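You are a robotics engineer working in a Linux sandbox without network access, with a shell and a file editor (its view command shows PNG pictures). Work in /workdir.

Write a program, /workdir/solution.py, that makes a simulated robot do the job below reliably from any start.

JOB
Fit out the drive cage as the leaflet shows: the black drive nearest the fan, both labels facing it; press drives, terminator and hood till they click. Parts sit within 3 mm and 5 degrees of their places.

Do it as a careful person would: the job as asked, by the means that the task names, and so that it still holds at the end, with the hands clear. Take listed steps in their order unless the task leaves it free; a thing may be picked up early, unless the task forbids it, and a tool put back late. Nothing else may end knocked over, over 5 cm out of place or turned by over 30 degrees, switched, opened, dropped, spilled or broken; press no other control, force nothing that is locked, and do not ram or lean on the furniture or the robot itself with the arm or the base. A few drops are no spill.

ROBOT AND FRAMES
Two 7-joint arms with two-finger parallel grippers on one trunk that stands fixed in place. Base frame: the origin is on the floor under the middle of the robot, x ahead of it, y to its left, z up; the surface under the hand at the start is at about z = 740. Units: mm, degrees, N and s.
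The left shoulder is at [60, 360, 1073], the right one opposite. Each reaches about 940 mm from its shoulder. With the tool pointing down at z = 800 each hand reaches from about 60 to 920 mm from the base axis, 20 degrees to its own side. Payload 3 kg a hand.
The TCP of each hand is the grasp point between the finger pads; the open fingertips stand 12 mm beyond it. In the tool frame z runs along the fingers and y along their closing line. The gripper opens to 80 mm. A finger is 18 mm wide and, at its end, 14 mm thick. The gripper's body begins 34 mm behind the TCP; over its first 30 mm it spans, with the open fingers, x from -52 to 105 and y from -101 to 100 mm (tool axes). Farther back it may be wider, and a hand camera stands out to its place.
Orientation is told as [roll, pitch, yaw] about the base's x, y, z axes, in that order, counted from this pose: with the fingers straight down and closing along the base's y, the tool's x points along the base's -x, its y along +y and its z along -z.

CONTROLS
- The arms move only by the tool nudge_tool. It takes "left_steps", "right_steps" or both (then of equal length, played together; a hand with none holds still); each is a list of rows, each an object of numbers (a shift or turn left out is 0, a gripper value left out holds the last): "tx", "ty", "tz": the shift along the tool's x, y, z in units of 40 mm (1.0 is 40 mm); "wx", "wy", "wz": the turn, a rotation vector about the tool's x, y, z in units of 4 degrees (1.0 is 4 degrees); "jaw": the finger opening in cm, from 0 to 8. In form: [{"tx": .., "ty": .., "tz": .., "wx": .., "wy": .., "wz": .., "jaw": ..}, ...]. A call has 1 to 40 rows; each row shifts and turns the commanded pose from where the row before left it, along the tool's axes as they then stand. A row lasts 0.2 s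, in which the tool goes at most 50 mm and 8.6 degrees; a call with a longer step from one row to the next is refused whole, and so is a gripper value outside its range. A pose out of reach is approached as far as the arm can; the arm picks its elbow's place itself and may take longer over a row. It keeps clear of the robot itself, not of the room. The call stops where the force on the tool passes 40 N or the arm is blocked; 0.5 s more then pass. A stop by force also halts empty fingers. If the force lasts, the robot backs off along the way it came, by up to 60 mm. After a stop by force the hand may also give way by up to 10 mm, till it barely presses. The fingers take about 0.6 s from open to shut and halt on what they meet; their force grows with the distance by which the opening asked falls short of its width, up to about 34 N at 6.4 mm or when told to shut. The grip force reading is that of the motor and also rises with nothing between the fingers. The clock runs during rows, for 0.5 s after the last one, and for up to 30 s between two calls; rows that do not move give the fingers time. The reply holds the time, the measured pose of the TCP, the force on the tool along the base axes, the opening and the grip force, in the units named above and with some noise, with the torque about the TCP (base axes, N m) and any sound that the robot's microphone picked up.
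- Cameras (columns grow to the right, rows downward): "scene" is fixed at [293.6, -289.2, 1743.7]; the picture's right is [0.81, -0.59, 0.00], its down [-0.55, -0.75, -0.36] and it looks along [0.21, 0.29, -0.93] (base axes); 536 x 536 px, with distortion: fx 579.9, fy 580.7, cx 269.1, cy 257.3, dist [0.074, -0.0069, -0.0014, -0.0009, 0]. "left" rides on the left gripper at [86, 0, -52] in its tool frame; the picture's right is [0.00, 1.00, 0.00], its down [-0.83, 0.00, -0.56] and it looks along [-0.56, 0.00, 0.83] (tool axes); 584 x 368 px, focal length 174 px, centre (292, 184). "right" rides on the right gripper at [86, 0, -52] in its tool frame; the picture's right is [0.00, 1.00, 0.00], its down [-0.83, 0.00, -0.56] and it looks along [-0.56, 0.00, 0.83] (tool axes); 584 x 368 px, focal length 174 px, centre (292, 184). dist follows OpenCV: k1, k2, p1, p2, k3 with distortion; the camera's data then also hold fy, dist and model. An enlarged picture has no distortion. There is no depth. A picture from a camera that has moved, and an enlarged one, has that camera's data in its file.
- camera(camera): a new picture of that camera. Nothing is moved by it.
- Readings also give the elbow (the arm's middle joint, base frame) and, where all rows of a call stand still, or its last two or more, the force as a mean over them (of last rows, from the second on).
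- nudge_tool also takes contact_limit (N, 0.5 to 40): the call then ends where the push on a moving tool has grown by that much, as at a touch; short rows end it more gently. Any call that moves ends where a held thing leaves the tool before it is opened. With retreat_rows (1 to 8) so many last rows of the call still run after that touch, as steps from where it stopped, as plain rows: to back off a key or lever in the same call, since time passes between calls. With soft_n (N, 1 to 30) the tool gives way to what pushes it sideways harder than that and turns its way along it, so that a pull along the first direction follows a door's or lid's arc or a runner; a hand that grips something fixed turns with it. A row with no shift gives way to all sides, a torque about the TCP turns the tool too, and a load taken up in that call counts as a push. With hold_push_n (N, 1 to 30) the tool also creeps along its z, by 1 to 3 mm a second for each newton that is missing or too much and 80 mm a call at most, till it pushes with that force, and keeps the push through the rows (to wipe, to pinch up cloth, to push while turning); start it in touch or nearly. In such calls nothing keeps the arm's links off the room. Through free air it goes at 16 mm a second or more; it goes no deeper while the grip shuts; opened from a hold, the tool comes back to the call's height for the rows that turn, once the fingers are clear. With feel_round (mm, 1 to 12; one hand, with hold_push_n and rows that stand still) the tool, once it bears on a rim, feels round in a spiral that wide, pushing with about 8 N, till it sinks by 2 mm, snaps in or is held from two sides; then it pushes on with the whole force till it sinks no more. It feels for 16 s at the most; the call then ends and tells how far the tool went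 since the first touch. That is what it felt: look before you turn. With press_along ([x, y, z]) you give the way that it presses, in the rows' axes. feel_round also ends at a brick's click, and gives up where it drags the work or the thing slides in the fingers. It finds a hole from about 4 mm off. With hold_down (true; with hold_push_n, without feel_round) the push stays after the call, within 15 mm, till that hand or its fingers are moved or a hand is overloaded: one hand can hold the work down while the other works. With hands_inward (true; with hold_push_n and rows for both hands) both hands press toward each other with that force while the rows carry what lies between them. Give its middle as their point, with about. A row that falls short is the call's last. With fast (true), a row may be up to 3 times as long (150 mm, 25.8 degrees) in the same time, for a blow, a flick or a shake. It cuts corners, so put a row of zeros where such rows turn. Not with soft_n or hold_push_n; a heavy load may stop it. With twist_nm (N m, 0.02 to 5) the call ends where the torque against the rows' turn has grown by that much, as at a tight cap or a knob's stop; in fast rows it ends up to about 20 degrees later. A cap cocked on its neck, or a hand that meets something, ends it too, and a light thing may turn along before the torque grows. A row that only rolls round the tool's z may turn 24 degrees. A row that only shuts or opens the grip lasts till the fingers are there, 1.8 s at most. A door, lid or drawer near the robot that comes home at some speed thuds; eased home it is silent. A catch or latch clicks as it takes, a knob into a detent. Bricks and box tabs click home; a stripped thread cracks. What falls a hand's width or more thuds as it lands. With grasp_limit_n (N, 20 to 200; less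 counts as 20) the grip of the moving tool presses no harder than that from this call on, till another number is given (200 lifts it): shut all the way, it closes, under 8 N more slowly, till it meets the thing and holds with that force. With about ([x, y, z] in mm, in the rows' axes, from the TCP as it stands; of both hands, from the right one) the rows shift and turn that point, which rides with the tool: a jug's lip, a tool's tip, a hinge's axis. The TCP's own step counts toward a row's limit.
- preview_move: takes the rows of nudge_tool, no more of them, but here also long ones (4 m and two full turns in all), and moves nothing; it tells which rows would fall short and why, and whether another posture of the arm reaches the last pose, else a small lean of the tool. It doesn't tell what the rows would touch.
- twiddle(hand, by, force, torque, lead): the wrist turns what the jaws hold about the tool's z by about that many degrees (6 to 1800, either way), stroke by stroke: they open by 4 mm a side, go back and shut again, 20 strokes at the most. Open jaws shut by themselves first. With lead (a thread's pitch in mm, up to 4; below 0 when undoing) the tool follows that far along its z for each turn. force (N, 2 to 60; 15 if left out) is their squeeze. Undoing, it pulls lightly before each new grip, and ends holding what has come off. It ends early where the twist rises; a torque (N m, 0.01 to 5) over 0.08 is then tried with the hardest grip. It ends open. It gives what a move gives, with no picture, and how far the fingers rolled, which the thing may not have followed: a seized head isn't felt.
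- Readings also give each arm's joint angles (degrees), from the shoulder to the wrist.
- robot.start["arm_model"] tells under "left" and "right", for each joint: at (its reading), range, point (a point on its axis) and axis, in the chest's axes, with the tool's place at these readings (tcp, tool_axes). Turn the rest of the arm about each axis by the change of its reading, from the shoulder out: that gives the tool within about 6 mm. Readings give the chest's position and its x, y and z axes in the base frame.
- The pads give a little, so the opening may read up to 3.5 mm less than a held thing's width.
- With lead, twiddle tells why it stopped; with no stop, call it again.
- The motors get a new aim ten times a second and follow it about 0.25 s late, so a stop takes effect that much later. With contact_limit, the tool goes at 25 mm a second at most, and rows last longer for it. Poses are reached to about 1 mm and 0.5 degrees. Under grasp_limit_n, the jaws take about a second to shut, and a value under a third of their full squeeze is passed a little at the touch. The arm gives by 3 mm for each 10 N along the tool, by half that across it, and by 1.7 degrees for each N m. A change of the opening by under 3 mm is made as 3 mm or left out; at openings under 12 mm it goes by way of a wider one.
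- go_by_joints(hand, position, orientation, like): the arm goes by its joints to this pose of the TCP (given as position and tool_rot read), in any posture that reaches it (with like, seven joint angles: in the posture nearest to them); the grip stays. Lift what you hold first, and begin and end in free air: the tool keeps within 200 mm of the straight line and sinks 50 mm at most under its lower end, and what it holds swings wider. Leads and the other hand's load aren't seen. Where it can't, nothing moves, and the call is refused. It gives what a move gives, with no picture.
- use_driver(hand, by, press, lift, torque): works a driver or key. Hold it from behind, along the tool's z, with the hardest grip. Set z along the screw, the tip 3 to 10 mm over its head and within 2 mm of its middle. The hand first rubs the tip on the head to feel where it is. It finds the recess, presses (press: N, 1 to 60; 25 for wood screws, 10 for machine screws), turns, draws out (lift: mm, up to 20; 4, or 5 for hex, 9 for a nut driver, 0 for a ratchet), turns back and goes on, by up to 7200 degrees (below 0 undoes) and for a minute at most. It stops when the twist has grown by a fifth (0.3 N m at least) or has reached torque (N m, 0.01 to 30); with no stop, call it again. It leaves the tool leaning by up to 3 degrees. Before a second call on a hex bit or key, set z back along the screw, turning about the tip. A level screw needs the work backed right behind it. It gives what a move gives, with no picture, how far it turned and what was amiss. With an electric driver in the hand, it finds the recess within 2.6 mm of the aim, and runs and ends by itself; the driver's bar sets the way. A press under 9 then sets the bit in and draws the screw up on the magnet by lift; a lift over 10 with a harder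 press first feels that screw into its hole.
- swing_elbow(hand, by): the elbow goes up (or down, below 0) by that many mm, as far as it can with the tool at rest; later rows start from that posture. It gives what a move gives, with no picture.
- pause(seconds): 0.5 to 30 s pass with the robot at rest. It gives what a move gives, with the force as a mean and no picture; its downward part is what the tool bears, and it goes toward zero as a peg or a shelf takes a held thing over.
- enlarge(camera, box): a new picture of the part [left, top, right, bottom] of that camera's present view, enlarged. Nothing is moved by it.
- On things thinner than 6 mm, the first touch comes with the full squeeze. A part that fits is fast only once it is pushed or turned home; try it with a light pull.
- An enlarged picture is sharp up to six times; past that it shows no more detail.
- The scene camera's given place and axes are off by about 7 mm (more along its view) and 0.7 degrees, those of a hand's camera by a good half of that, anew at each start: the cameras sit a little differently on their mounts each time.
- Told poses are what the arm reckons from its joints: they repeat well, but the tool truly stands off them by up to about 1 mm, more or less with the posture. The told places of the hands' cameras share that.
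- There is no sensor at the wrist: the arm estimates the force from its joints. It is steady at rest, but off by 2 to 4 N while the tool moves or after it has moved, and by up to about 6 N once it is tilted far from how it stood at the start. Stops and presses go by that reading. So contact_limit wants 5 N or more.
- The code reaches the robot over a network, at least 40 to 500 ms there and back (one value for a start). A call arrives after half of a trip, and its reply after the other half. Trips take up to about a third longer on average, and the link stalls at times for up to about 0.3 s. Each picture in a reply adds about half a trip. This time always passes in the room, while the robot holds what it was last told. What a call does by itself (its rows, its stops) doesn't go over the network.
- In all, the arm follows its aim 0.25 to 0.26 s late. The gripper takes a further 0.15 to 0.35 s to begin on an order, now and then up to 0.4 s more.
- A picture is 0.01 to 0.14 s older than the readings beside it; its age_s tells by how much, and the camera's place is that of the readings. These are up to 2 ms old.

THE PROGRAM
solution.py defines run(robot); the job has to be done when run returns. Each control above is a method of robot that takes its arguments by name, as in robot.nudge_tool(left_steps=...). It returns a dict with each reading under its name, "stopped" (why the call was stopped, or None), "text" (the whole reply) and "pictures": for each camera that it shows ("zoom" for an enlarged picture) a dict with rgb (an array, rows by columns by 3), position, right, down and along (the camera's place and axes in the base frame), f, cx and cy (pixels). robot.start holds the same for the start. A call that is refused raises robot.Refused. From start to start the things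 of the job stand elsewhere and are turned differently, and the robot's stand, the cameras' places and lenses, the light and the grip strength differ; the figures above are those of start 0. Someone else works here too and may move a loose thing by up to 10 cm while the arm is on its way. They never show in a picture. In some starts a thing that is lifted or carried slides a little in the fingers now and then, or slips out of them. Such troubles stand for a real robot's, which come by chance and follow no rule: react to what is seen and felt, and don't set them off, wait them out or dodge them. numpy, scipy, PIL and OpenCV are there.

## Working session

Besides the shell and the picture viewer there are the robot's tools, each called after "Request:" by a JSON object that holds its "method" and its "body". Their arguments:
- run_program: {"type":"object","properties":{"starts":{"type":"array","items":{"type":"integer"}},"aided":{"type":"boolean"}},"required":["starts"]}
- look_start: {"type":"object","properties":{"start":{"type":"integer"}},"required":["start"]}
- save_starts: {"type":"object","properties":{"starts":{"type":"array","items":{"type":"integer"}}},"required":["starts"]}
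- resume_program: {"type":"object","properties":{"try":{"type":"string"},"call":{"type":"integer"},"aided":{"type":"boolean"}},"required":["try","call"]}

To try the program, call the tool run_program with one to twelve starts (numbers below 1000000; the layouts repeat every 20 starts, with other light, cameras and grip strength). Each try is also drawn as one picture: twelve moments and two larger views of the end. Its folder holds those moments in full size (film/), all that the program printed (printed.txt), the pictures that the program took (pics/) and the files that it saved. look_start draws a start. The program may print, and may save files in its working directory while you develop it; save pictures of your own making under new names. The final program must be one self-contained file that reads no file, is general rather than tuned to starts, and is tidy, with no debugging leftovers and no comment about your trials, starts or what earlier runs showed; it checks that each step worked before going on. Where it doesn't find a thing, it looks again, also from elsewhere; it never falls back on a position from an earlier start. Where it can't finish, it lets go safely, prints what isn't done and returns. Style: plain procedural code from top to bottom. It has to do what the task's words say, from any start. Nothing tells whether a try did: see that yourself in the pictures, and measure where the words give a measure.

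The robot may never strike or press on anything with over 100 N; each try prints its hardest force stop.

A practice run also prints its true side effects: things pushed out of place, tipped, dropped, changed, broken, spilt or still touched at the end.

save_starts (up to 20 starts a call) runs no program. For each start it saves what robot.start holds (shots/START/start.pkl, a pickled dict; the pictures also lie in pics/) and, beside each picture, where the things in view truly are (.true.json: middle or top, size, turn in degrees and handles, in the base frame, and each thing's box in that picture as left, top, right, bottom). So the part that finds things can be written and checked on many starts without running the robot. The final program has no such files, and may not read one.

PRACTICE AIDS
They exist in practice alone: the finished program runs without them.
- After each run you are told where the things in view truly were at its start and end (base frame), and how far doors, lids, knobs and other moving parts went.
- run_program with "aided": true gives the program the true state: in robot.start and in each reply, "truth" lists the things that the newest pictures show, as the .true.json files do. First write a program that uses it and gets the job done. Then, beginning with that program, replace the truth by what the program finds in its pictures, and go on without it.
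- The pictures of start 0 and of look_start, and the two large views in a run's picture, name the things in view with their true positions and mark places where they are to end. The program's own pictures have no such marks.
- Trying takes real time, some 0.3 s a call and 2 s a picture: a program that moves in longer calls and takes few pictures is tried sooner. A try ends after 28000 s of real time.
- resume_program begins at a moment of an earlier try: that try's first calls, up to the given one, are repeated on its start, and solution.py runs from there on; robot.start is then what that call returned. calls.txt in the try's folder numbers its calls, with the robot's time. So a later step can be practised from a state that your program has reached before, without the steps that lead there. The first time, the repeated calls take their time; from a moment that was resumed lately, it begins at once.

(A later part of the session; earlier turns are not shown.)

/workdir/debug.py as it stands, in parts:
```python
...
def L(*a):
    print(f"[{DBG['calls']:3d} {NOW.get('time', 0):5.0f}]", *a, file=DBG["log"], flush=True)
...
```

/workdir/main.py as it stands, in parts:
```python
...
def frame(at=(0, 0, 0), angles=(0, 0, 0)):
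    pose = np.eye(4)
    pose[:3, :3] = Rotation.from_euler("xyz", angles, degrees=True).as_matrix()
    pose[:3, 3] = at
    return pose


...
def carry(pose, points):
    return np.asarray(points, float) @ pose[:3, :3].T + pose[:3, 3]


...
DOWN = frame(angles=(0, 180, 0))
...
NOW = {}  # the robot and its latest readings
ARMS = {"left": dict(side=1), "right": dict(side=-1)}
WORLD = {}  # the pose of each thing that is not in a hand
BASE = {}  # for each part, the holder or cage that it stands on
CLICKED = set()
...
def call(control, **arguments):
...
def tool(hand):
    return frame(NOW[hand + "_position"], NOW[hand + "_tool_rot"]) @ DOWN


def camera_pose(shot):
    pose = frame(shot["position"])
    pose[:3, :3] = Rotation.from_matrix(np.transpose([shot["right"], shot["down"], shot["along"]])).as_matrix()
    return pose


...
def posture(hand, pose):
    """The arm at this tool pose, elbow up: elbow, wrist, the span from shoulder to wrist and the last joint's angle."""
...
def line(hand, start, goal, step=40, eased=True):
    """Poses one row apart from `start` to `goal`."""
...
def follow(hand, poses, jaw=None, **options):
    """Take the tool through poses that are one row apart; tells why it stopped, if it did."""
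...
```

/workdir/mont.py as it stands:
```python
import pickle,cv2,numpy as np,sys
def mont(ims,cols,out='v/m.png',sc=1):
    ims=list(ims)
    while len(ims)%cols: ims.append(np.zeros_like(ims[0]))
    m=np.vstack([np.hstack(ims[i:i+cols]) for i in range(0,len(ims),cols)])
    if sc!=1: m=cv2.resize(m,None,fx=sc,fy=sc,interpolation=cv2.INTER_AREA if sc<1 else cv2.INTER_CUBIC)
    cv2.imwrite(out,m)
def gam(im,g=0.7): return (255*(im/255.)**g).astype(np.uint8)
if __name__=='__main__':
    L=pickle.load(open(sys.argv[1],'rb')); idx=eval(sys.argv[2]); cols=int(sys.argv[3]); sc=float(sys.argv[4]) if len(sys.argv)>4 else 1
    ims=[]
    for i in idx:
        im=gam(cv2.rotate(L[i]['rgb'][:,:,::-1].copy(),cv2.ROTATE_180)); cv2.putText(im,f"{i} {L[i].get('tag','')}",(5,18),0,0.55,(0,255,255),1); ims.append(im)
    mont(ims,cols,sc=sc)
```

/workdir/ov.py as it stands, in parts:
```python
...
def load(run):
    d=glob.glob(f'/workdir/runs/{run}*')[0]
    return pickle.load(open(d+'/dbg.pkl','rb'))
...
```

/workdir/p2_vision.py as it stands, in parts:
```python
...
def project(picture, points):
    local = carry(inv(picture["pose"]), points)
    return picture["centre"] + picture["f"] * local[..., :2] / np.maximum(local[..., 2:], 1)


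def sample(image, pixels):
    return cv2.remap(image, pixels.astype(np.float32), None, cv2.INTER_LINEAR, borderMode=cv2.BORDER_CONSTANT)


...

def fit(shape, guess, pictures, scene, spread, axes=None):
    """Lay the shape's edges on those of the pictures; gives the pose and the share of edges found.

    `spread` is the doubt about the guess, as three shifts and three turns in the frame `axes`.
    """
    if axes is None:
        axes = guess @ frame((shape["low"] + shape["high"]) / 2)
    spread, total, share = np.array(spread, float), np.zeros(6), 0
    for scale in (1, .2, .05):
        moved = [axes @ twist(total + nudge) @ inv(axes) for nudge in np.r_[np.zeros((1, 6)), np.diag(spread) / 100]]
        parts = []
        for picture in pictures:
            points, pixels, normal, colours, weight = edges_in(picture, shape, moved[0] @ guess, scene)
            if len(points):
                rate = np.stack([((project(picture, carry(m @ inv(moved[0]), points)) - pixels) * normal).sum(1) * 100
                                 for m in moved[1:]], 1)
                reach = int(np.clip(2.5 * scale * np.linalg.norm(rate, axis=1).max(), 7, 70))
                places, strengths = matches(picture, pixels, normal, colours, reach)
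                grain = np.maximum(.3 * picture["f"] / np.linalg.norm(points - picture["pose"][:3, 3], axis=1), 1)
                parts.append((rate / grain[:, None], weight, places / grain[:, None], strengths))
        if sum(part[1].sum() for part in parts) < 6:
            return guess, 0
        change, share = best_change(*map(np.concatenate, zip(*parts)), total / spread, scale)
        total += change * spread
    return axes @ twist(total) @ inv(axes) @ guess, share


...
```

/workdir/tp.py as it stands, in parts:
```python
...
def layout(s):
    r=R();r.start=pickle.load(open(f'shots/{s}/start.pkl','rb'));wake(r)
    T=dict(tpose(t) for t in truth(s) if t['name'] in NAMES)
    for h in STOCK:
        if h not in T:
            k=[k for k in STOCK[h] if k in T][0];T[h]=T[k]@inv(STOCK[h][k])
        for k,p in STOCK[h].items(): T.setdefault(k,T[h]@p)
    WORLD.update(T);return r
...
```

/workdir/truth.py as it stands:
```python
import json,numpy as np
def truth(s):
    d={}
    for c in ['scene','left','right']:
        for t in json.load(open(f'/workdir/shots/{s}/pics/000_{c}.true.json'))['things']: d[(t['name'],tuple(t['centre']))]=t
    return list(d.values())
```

Request:
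{"method": "resume_program", "body": {"try": "016_start33", "call": 283, "aided": true}}

```text
start 33: the program ran to its end; ended at 557 s after 9 calls; force stops 0; side effects: none; picture: runs/017_start33/film.png
truly, at the start (base frame, mm): drive cage middle [585.0, 55.0, 812.0], turned 94.0 degrees; guide rail middle [587.0, 417.0, 823.0], turned 78.0 degrees; guide rail middle [577.0, 366.0, 823.0], turned 78.0 degrees; guide rail middle [566.0, 315.0, 823.0], turned -102.0 degrees; guide rail middle [555.0, 264.0, 823.0], turned -102.0 degrees; fan cassette middle [496.0, 409.0, 801.0], turned -102.0 degrees; dust filter middle [474.0, 308.0, 801.0], turned -102.0 degrees; silver disk drive middle [653.0, -173.0, 828.0], turned -85.0 degrees; black disk drive middle [593.0, -179.0, 828.0], turned -85.0 degrees; terminator middle [539.0, -286.0, 771.0], turned -85.0 degrees; cage hood middle [446.0, -193.0, 777.0], turned -118.0 degrees; drive holder middle [572.0, -211.0, 765.0], turned -85.0 degrees; rail holder middle [534.0, 348.0, 762.0], turned -102.0 degrees
truly, at the end (base frame, mm): drive cage middle [585.0, 55.0, 812.0], turned 94.0 degrees; guide rail middle [583.0, -21.0, 833.0], turned -86.0 degrees; guide rail middle [534.0, -26.0, 833.0], turned -86.0 degrees; guide rail middle [576.0, 81.0, 833.0], turned 94.0 degrees; guide rail middle [526.0, 77.0, 833.0], turned 94.0 degrees; fan cassette middle [622.0, 32.0, 836.0], turned 94.0 degrees; dust filter middle [642.0, 34.0, 836.0], turned 94.0 degrees; silver disk drive middle [530.0, 26.0, 830.0], turned 94.0 degrees; black disk drive middle [580.0, 30.0, 830.0], turned 94.0 degrees; terminator middle [472.0, 296.0, 784.0], turned 168.0 degrees; cage hood middle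 [445.0, -192.0, 777.0], turned -118.0 degrees; drive holder middle [572.0, -211.0, 765.0], turned -85.0 degrees
real s 659 pics 0 clicks 2
```

```bash
cd /workdir && cat runs/017_start33/log.txt | cut -c1-230
```

```text
[  0   546]  [472. 296. 840.] [ 0. -4. 78.] [ 65.  56. -12.  68.  14.  53. -27.] elbow [ 203.  -88. 1183.] [ 225. -101. 1185.]
[  1   547]  [472. 296. 908.] [ 0. -4. 78.] [ 65.  50. -12.  68.  13.  59. -26.] elbow [ 199.  -99. 1213.] [ 218. -112. 1215.]
[  2   548]  [471. 285. 944.] [ 1. -4. 77.] [ 65.  46. -12.  71.  12.  61. -25.] elbow [ 193. -111. 1237.] [ 213. -124. 1239.]
[  3   550]  [460. 192. 969.] [ 0. -4. 65.] [ 69.  28. -18.  97.  12.  53. -18.] elbow [ 161. -165. 1315.] [ 188. -185. 1318.]
[  4   551]  [448.  89. 996.] [ 1. -3. 51.] [ 71.  12. -22. 117.   7.  49.  -7.] elbow [ 135. -241. 1367.] [ 152. -255. 1368.]
[  5   552]  [ 436.  -15. 1023.] [ 0. -3. 38.] [ 68.  -5. -25. 132.  -2.  50.   7.] elbow [ 110. -329. 1394.] [ 103. -321. 1394.]
[  6   553]  [ 425. -119. 1051.] [ 0. -2. 24.] [ 63. -21. -29. 142. -12.  55.  19.] elbow [  74. -421. 1394.] [  40. -373. 1399.]
[  7   555]  [ 413. -223. 1077.] [ 0. -1. 11.] [ 53. -36. -29. 148. -18.  64.  26.] elbow [  15. -484. 1372.] [ -27. -394. 1386.]
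[  8   557]   nudge right 3  F [-0.5, -0.9, -0.4] w 27.7 z 1079.3 !!stopped in row 2 (right hand): the arm was blocked (forearm on something outside); the commanded pose is now the measured one {'the right forearm leant on somethi
[  8   557]  [ 412. -233. 1079.] [ 0. -1. 10.] [ 48. -36. -25. 148. -16.  64.  24.] elbow [   3. -474. 1374.] [ -32. -393. 1384.]
[  8   557] the right arm did not arrive (stopped in row 2 (right hand): the arm was blocked (forearm on something outside); the commanded pose is now the measured one)
[  9   557] end real 659 clicks 2
```

View /workdir/runs/017_start33/scene.png

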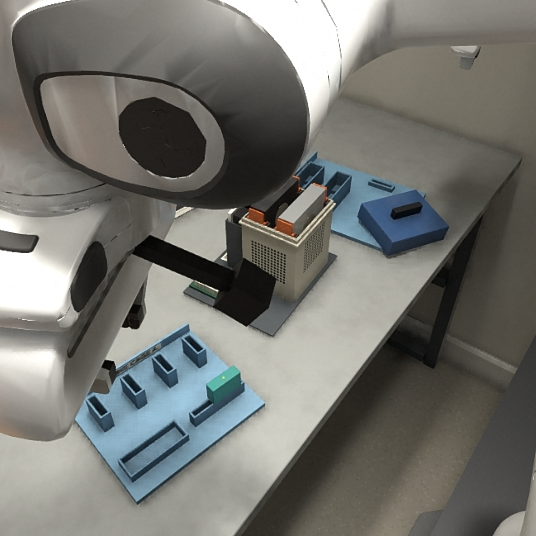

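```bash
cd /workdir && cat > t5.py <<'E'
from ov import *
np.set_printoptions(precision=0,suppress=True)
ims=[]
for s in (13,10,3,0):
    st=pickle.load(open(f'shots/{s}/start.pkl','rb'))
    for h in('left','right'):
        sh=st['pictures'][h];P=dict(pose=camera_pose(sh),f=sh['f'],centre=np.array([sh['cx'],sh['cy']]))
        im=cv2.resize(gam(sh['rgb'][:,:,::-1].copy()),None,fx=1.5,fy=1.5,interpolation=cv2.INTER_CUBIC)
        for y in range(-900,1001,100):
            for x in range(-200,1001,200):
                p=project(P,[(x,y,0)])[0]*1.5
                if abs(p).max()<3000 and x<400: cv2.circle(im,(int(p[0]),int(p[1])),2 if y%500 else 4,(0,0,255),-1)
                p=project(P,[(x,y,740)])[0]*1.5
                if abs(p).max()<3000 and x>=400: cv2.circle(im,(int(p[0]),int(p[1])),2 if y%500 else 4,(0,255,0),-1)
        im=cv2.rotate(im,cv2.ROTATE_180);cv2.putText(im,f"{s} {h} {np.array(st[h+'_position'])}",(5,18),0,.6,(0,255,255),1);ims.append(im)
mont(ims,2,sc=.85)
E
python3 t5.py; python3 -c "
import pickle
for s in range(20):
    st=pickle.load(open(f'/workdir/shots/{s}/start.pkl','rb'));print(s,st['left_position'],st['right_position'],st['right_elbow'],st['left_elbow'])"
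```

```text
0 [608.5, 136.0, 1073.5] [544.0, -348.7, 1112.7] [72.0, -361.1, 1398.9] [175.0, 316.0, 1375.1]
1 [617.2, 271.3, 1071.8] [596.3, -278.2, 1051.3] [143.0, -347.1, 1389.1] [157.0, 344.8, 1383.9]
2 [638.7, 137.4, 1049.5] [497.4, -307.7, 1028.8] [55.1, -353.0, 1399.1] [205.1, 310.0, 1361.0]
3 [343.3, 669.7, 1045.5] [606.7, -173.4, 1053.4] [170.1, -325.1, 1379.0] [38.2, 335.0, 1397.8]
4 [594.5, 179.8, 1091.5] [451.1, -321.0, 1025.4] [7.0, -353.9, 1395.1] [149.0, 331.0, 1385.8]
5 [611.4, 170.6, 1030.4] [581.5, -369.6, 1103.9] [110.1, -360.9, 1396.1] [182.1, 324.0, 1374.1]
6 [622.0, 281.7, 1035.4] [609.1, -276.8, 1051.1] [155.1, -346.0, 1385.0] [171.0, 345.9, 1380.2]
7 [508.3, 226.9, 1105.5] [613.8, -269.6, 1034.2] [165.0, -344.1, 1382.2] [54.2, 348.9, 1398.9]
8 [382.6, 629.3, 1016.4] [603.6, -280.3, 1101.2] [137.0, -348.9, 1389.9] [47.1, 346.0, 1398.9]
9 [549.6, 312.4, 1073.6] [645.5, -158.1, 1039.4] [207.9, -312.9, 1360.0] [89.0, 354.0, 1398.0]
10 [454.4, 287.2, 1052.3] [496.8, -151.5, 1088.6] [71.9, -346.2, 1399.1] [3.2, 357.1, 1395.0]
11 [630.2, 162.2, 1121.6] [541.6, -264.0, 1089.1] [83.0, -350.2, 1399.0] [180.0, 323.1, 1373.9]
12 [390.0, 619.8, 1056.1] [450.7, -293.0, 1083.0] [-12.1, -359.0, 1391.9] [31.9, 336.0, 1398.0]
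13 [468.8, 313.7, 1033.6] [406.1, -60.9, 1048.4] [56.8, -351.0, 1399.1] [22.9, 357.0, 1396.9]
14 [638.2, 179.6, 1060.8] [439.3, -285.0, 1032.9] [-4.0, -361.1, 1393.1] [193.0, 323.1, 1368.9]
15 [519.9, 359.3, 1115.5] [517.4, -150.1, 1088.0] [91.0, -341.0, 1397.9] [46.9, 360.9, 1398.8]
16 [601.2, 242.4, 1091.6] [585.3, -217.9, 1049.7] [143.0, -338.0, 1388.0] [142.0, 341.8, 1388.9]
17 [494.0, 187.3, 1013.4] [529.4, -240.8, 1083.3] [77.0, -349.0, 1399.1] [85.1, 344.0, 1397.9]
18 [502.3, 201.3, 1115.6] [512.7, -281.9, 1038.9] [69.0, -352.8, 1398.9] [53.0, 348.9, 1399.0]
19 [616.7, 204.0, 1121.3] [600.3, -258.1, 1065.3] [145.1, -344.0, 1387.9] [158.1, 334.0, 1382.9]
```

View /workdir/v/m.png

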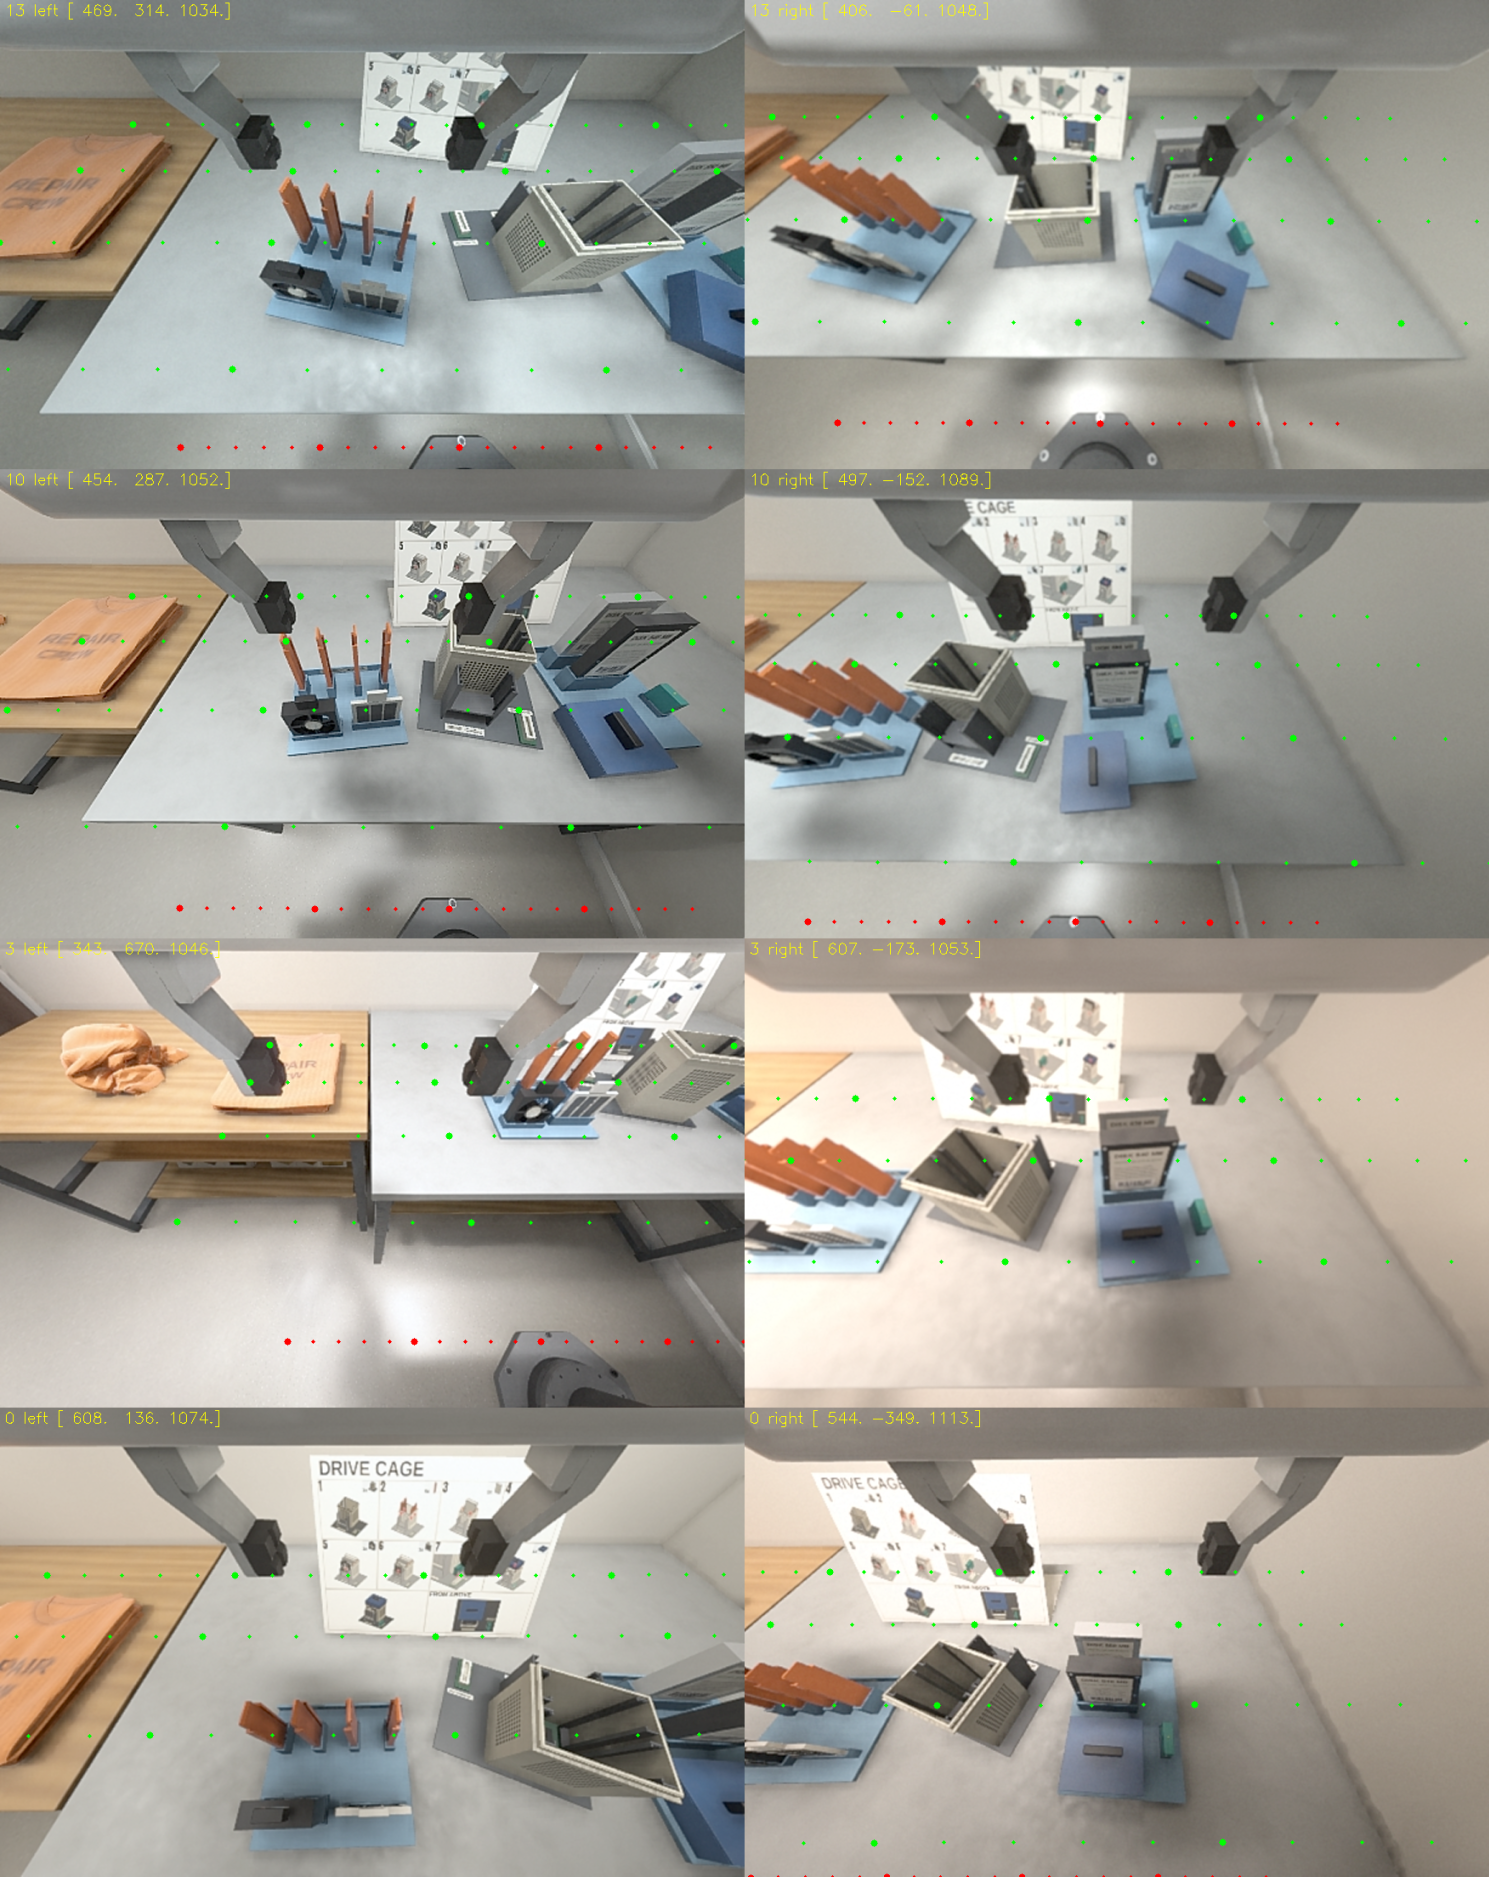

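```bash
cd /workdir && cat > t6.py <<'E'
from ov import *
from truth import truth
ims=[]
for s in range(20):
    st=pickle.load(open(f'shots/{s}/start.pkl','rb'));sh=st['pictures']['right'];P=dict(pose=camera_pose(sh),f=sh['f'],centre=np.array([sh['cx'],sh['cy']]))
    T={t['name']:t for t in truth(s)};h=T['drive holder']['centre'];c=T['drive cage']
    c0=carry(frame(c['centre'],(0,0,c['yaw'])),(-25,32,0))
    Y,X=np.meshgrid(h[1]-np.arange(0,500,1.4),h[0]+60-np.arange(0,200,2.))
    im=gam(sample(sh['rgb'][:,:,::-1].copy(),project(P,np.dstack([X,Y,0*X+740]))))
    for d in(200,300,400): cv2.line(im,(int(d/1.4),85),(int(d/1.4),99),(0,0,255),1)
    cv2.putText(im,f"{s} holder {h[1]:.0f} cage {c0[1]:.0f}",(90,14),0,.45,(0,255,255),1);ims.append(im)
mont(ims,4)
E
python3 t6.py
cat > RESUME <<'E'
s = pickle.load(open("/workdir/runs/016_start33/state_284.pkl", "rb"))
NOW.update(robot.start, robot=robot, clicks=s["clicks"])
for h in ARMS: ARMS[h].update(s["ARMS"][h], aim=tool(h))
WORLD.update(s["WORLD"]); BASE.update(s["BASE"]); CLICKED.update(s["CLICKED"])
h = "right"
def show(tag=""): L(tag, np.round(NOW[h + "_position"],1), np.round(NOW[h + "_tool_rot"],1), np.round(NOW[h + "_joint angles"]), "elbow", np.round(NOW[h + "_elbow"]), np.round(posture(h, tool(h))[0]), NOW["stopped"])
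def go(p,a):
    for q in np.array_split(line(h, ARMS[h]["aim"], frame(p,a)@DOWN,36),3): follow(h, list(q)); show("  ")
show()
go((472,296,1000),(0,0,78))
call("swing_elbow", hand=h, by=200); show("swing")
go((620,0,1000),(0,0,-80))
call("swing_elbow", hand=h, by=200); show("swing")
go((620,0,1000),(0,0,170))
call("swing_elbow", hand=h, by=200); show("swing")
go((520,-340,1150),(0,0,0))
call("swing_elbow", hand=h, by=200); show("swing")
q=np.array(NOW[h+"_joint angles"]);q[[0,2,4]]=2,0,0
call("go_by_joints", hand=h, position=NOW[h+"_position"], orientation=NOW[h+"_tool_rot"], like=q.tolist()); show("joints"); L(NOW["text"][:300])
ARMS[h]["aim"]=tool(h)
go((620,0,1000),(0,0,170))
q=np.array(NOW[h+"_joint angles"]);q[[0,2,4]]=33,0,0
call("go_by_joints", hand=h, position=NOW[h+"_position"], orientation=NOW[h+"_tool_rot"], like=q.tolist()); show("joints")
ARMS[h]["aim"]=tool(h)
go((620,0,1000),(0,0,-60))
E
```

```text
(no output)
```

View /workdir/v/m.png

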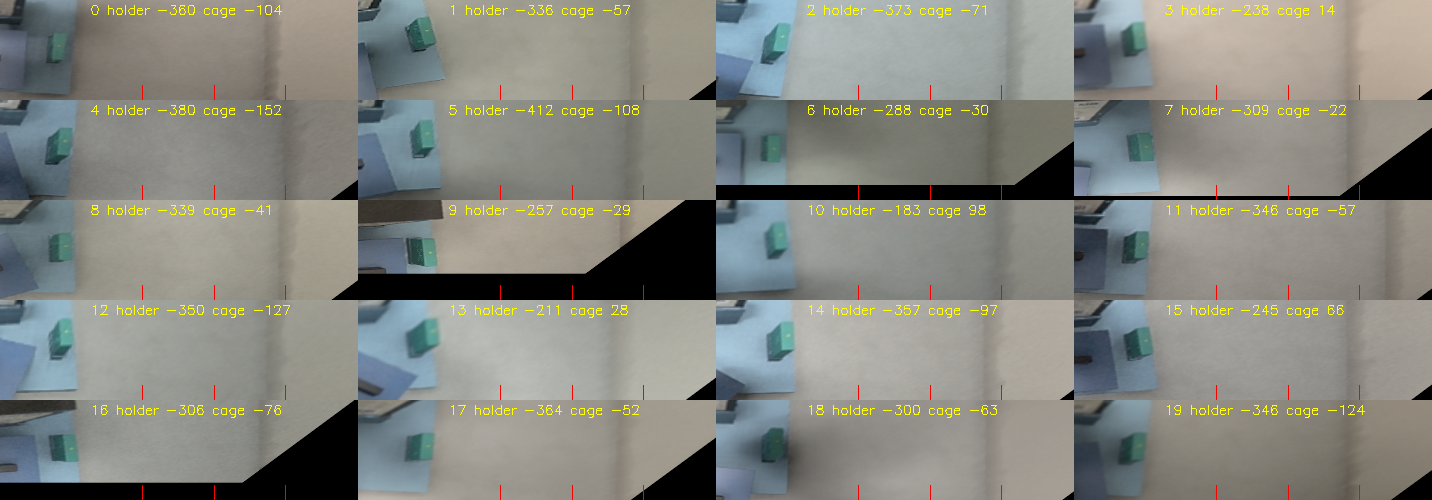

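Request:
{"method": "resume_program", "body": {"try": "016_start33", "call": 283, "aided": true}}

```text
start 33: the program ran to its end; ended at 593 s after 24 calls; force stops 0; side effects: none; picture: runs/018_start33/film.png
truly, at the start (base frame, mm): drive cage middle [585.0, 55.0, 812.0], turned 94.0 degrees; guide rail middle [587.0, 417.0, 823.0], turned 78.0 degrees; guide rail middle [577.0, 366.0, 823.0], turned 78.0 degrees; guide rail middle [566.0, 315.0, 823.0], turned -102.0 degrees; guide rail middle [555.0, 264.0, 823.0], turned -102.0 degrees; fan cassette middle [496.0, 409.0, 801.0], turned -102.0 degrees; dust filter middle [474.0, 308.0, 801.0], turned -102.0 degrees; silver disk drive middle [653.0, -173.0, 828.0], turned -85.0 degrees; black disk drive middle [593.0, -179.0, 828.0], turned -85.0 degrees; terminator middle [539.0, -286.0, 771.0], turned -85.0 degrees; cage hood middle [446.0, -193.0, 777.0], turned -118.0 degrees; drive holder middle [572.0, -211.0, 765.0], turned -85.0 degrees; rail holder middle [534.0, 348.0, 762.0], turned -102.0 degrees
truly, at the end (base frame, mm): drive cage middle [585.0, 55.0, 812.0], turned 94.0 degrees; guide rail middle [583.0, -21.0, 833.0], turned -86.0 degrees; guide rail middle [534.0, -26.0, 833.0], turned -86.0 degrees; guide rail middle [576.0, 81.0, 833.0], turned 94.0 degrees; guide rail middle [526.0, 77.0, 833.0], turned 94.0 degrees; fan cassette middle [622.0, 32.0, 836.0], turned 94.0 degrees; dust filter middle [642.0, 34.0, 836.0], turned 94.0 degrees; silver disk drive middle [530.0, 26.0, 830.0], turned 94.0 degrees; black disk drive middle [580.0, 30.0, 830.0], turned 94.0 degrees; terminator middle [472.0, 296.0, 784.0], turned 168.0 degrees; cage hood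 middle [445.0, -192.0, 777.0], turned -118.0 degrees; drive holder middle [572.0, -211.0, 765.0], turned -85.0 degrees; drive cage leaflet middle [923.0, 118.0, 873.0], turned -100.0 degrees; rail holder middle [534.0, 348.0, 762.0], turned -102.0 degrees
real s 43 pics 0 clicks 2
```

```bash
cd /workdir && cat runs/018_start33/log.txt | cut -c1-200
```

```text
[  0   546]  [471.8 295.6 840.3] [ 0.4 -4.5 78. ] [ 65.  56. -12.  68.  14.  53. -27.] elbow [ 203.  -88. 1183.] [ 225. -101. 1185.] None
[  1   547]    [472.4 295.6 903.6] [ 0.5 -2.4 77.9] [ 65.  52. -12.  65.  12.  62. -26.] elbow [ 201.  -96. 1203.] [ 220. -108. 1205.] None
[  2   548]    [472.4 296.  967.9] [ 0.3 -0.8 77.9] [ 65.  50. -12.  58.  11.  72. -24.] elbow [ 201. -101. 1213.] [ 217. -112. 1215.] None
[  3   549]    [472.5 297.  999.5] [ 0.3 -0.1 77.9] [ 64.  51. -12.  53.  10.  77. -24.] elbow [ 204. -102. 1211.] [ 217. -110. 1213.] None
[  4   550] swing [472.3 297.  999.3] [ 0.3  0.  77.9] [ 64.  51. -12.  53.  10.  77. -24.] elbow [ 204. -101. 1211.] [ 217. -110. 1213.] None
[  5   552]    [518.9 202.9 999.3] [-0.1  0.  27.5] [ 68.  38. -24.  77.  16.  68.  15.] elbow [ 187. -136. 1274.] [ 220. -164. 1280.] None
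[  6   554]    [573.9  95.8 999.2] [  0.    0.1 -29.7] [ 70.  33. -36.  89.  21.  64.  59.] elbow [ 182. -161. 1302.] [ 225. -213. 1313.] None
[  7   556]    [621.2   1.  999.2] [ -0.1   0.  -79.8] [ 72.  33. -47.  94.  26.  64.  97.] elbow [ 187. -171. 1307.] [ 233. -249. 1327.] None
[  8   558] swing [621.3   0.9 999.4] [  0.   -0.1 -79.7] [ 54.  26. -25.  95.  12.  61. 105.] elbow [ 210. -212. 1322.] [ 233. -249. 1327.] None
[  9   561]    [621.    1.3 999.2] [-0.2 -0.1  1. ] [ 43.  25. -12.  96.   6.  60.  28.] elbow [ 222. -232. 1326.] [ 233. -249. 1327.] None
[ 10   564]    [621.5   0.7 999.6] [ 0.1  0.2 89.4] [ 31.  24.   2.  95.  -1.  60. -56.] elbow [ 235. -251. 1327.] [ 233. -249. 1327.] None
[ 11   567]    [621.4   1.  999.6] [  0.   -0.2 170.1] [  22.   25.   12.   95.   -6.   60. -134.] elbow [ 244. -266. 1326.] [ 233. -249. 1327.] None
[ 12   568] swing [621.4   1.1 999.6] [  0.   -0.1 170. ] [  22.   25.   12.   95.   -6.   60. -134.] elbow [ 244. -266. 1326.] [ 233. -249. 1327.] None
[ 13   570]    [ 586.8 -117.2 1050.8] [  0.4  -0.2 110.8] [ 20.   7.   5. 113.  -0.  61. -86.] elbow [ 169. -313. 1377.] [ 168. -310. 1377.] None
[ 14   572]    [ 552.2 -235.4 1104. ] [ 0.3  0.2 51.8] [ 14.  -8.   0. 123.   0.  66. -38.] elbow [  96. -351. 1397.] [  97. -351. 1397.] None
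[ 15   575]    [ 522.2 -339.  1150.2] [-0.1  0.   0. ] [  5. -17.  -2. 126.  -1.  72.   3.] elbow [  44. -364. 1399.] [  44. -361. 1399.] None
[ 16   576] swing [ 522.3 -338.8 1150. ] [-0.1  0.1  0.2] [  5. -17.  -2. 126.  -1.  72.   3.] elbow [  45. -364. 1399.] [  45. -361. 1399.] None
[ 17   576] joints [ 522.2 -338.8 1150. ] [-0.1  0.1  0.2] [  5. -17.  -2. 126.  -1.  72.   3.] elbow [  45. -364. 1399.] [  45. -361. 1399.] None
[ 17   576] time: 576.4
left_position: [379.9, 499.1, 1149.5]
left_tool_rot: [-0.1, 0.1, 25.0]
left_force: [-3.1, -1.0, -0.8]
left_moment: [0.13, -0.52, 0.19]
left_width: 41.3
left_gripper_force: 0.0
left_joint angles: [-10.7, -39.0, -10.3, 142.6, -6.5, 76.2, 7.9]
left_elbow: [-76.1, 349.1, 1370.1]
right_positi
[ 18   579]    [ 556.2 -221.1 1098. ] [-0.3 -0.1 59.4] [ 15.  -7.   1. 122.  -0.  64. -44.] elbow [ 103. -347. 1397.] [ 103. -348. 1397.] None
[ 19   581]    [ 589.8 -103.  1045.5] [  0.2   0.3 118.4] [ 20.   8.   6. 112.  -1.  60. -92.] elbow [ 177. -308. 1373.] [ 175. -304. 1374.] None
[ 20   583]    [ 619.5    0.2 1000.2] [  0.2  -0.1 170. ] [  21.   25.   14.   96.   -7.   60. -133.] elbow [ 244. -269. 1327.] [ 232. -249. 1328.] None
[ 21   584] joints [ 619.7    0.2 1000. ] [  0.1  -0.1 169.8] [  31.   24.    2.   96.   -1.   60. -136.] elbow [ 234. -253. 1328.] [ 232. -249. 1328.] None
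[ 22   587]    [ 619.4    0.4 1000.3] [ 0.   0.  95.8] [ 38.  24.  -6.  96.   3.  60. -65.] elbow [ 226. -241. 1328.] [ 231. -250. 1328.] None
[ 23   590]    [ 619.6   -0.  1000.7] [ 0.2  0.1 14.2] [ 49.  25. -19.  96.   9.  60.  13.] elbow [ 215. -224. 1326.] [ 231. -250. 1328.] None
[ 24   593]    [ 619.4    0.1 1000. ] [  0.   -0.1 -59.7] [ 59.  27. -30.  96.  15.  61.  83.] elbow [ 204. -205. 1322.] [ 231. -250. 1328.] None
[ 24   593] end real 43 clicks 2
```

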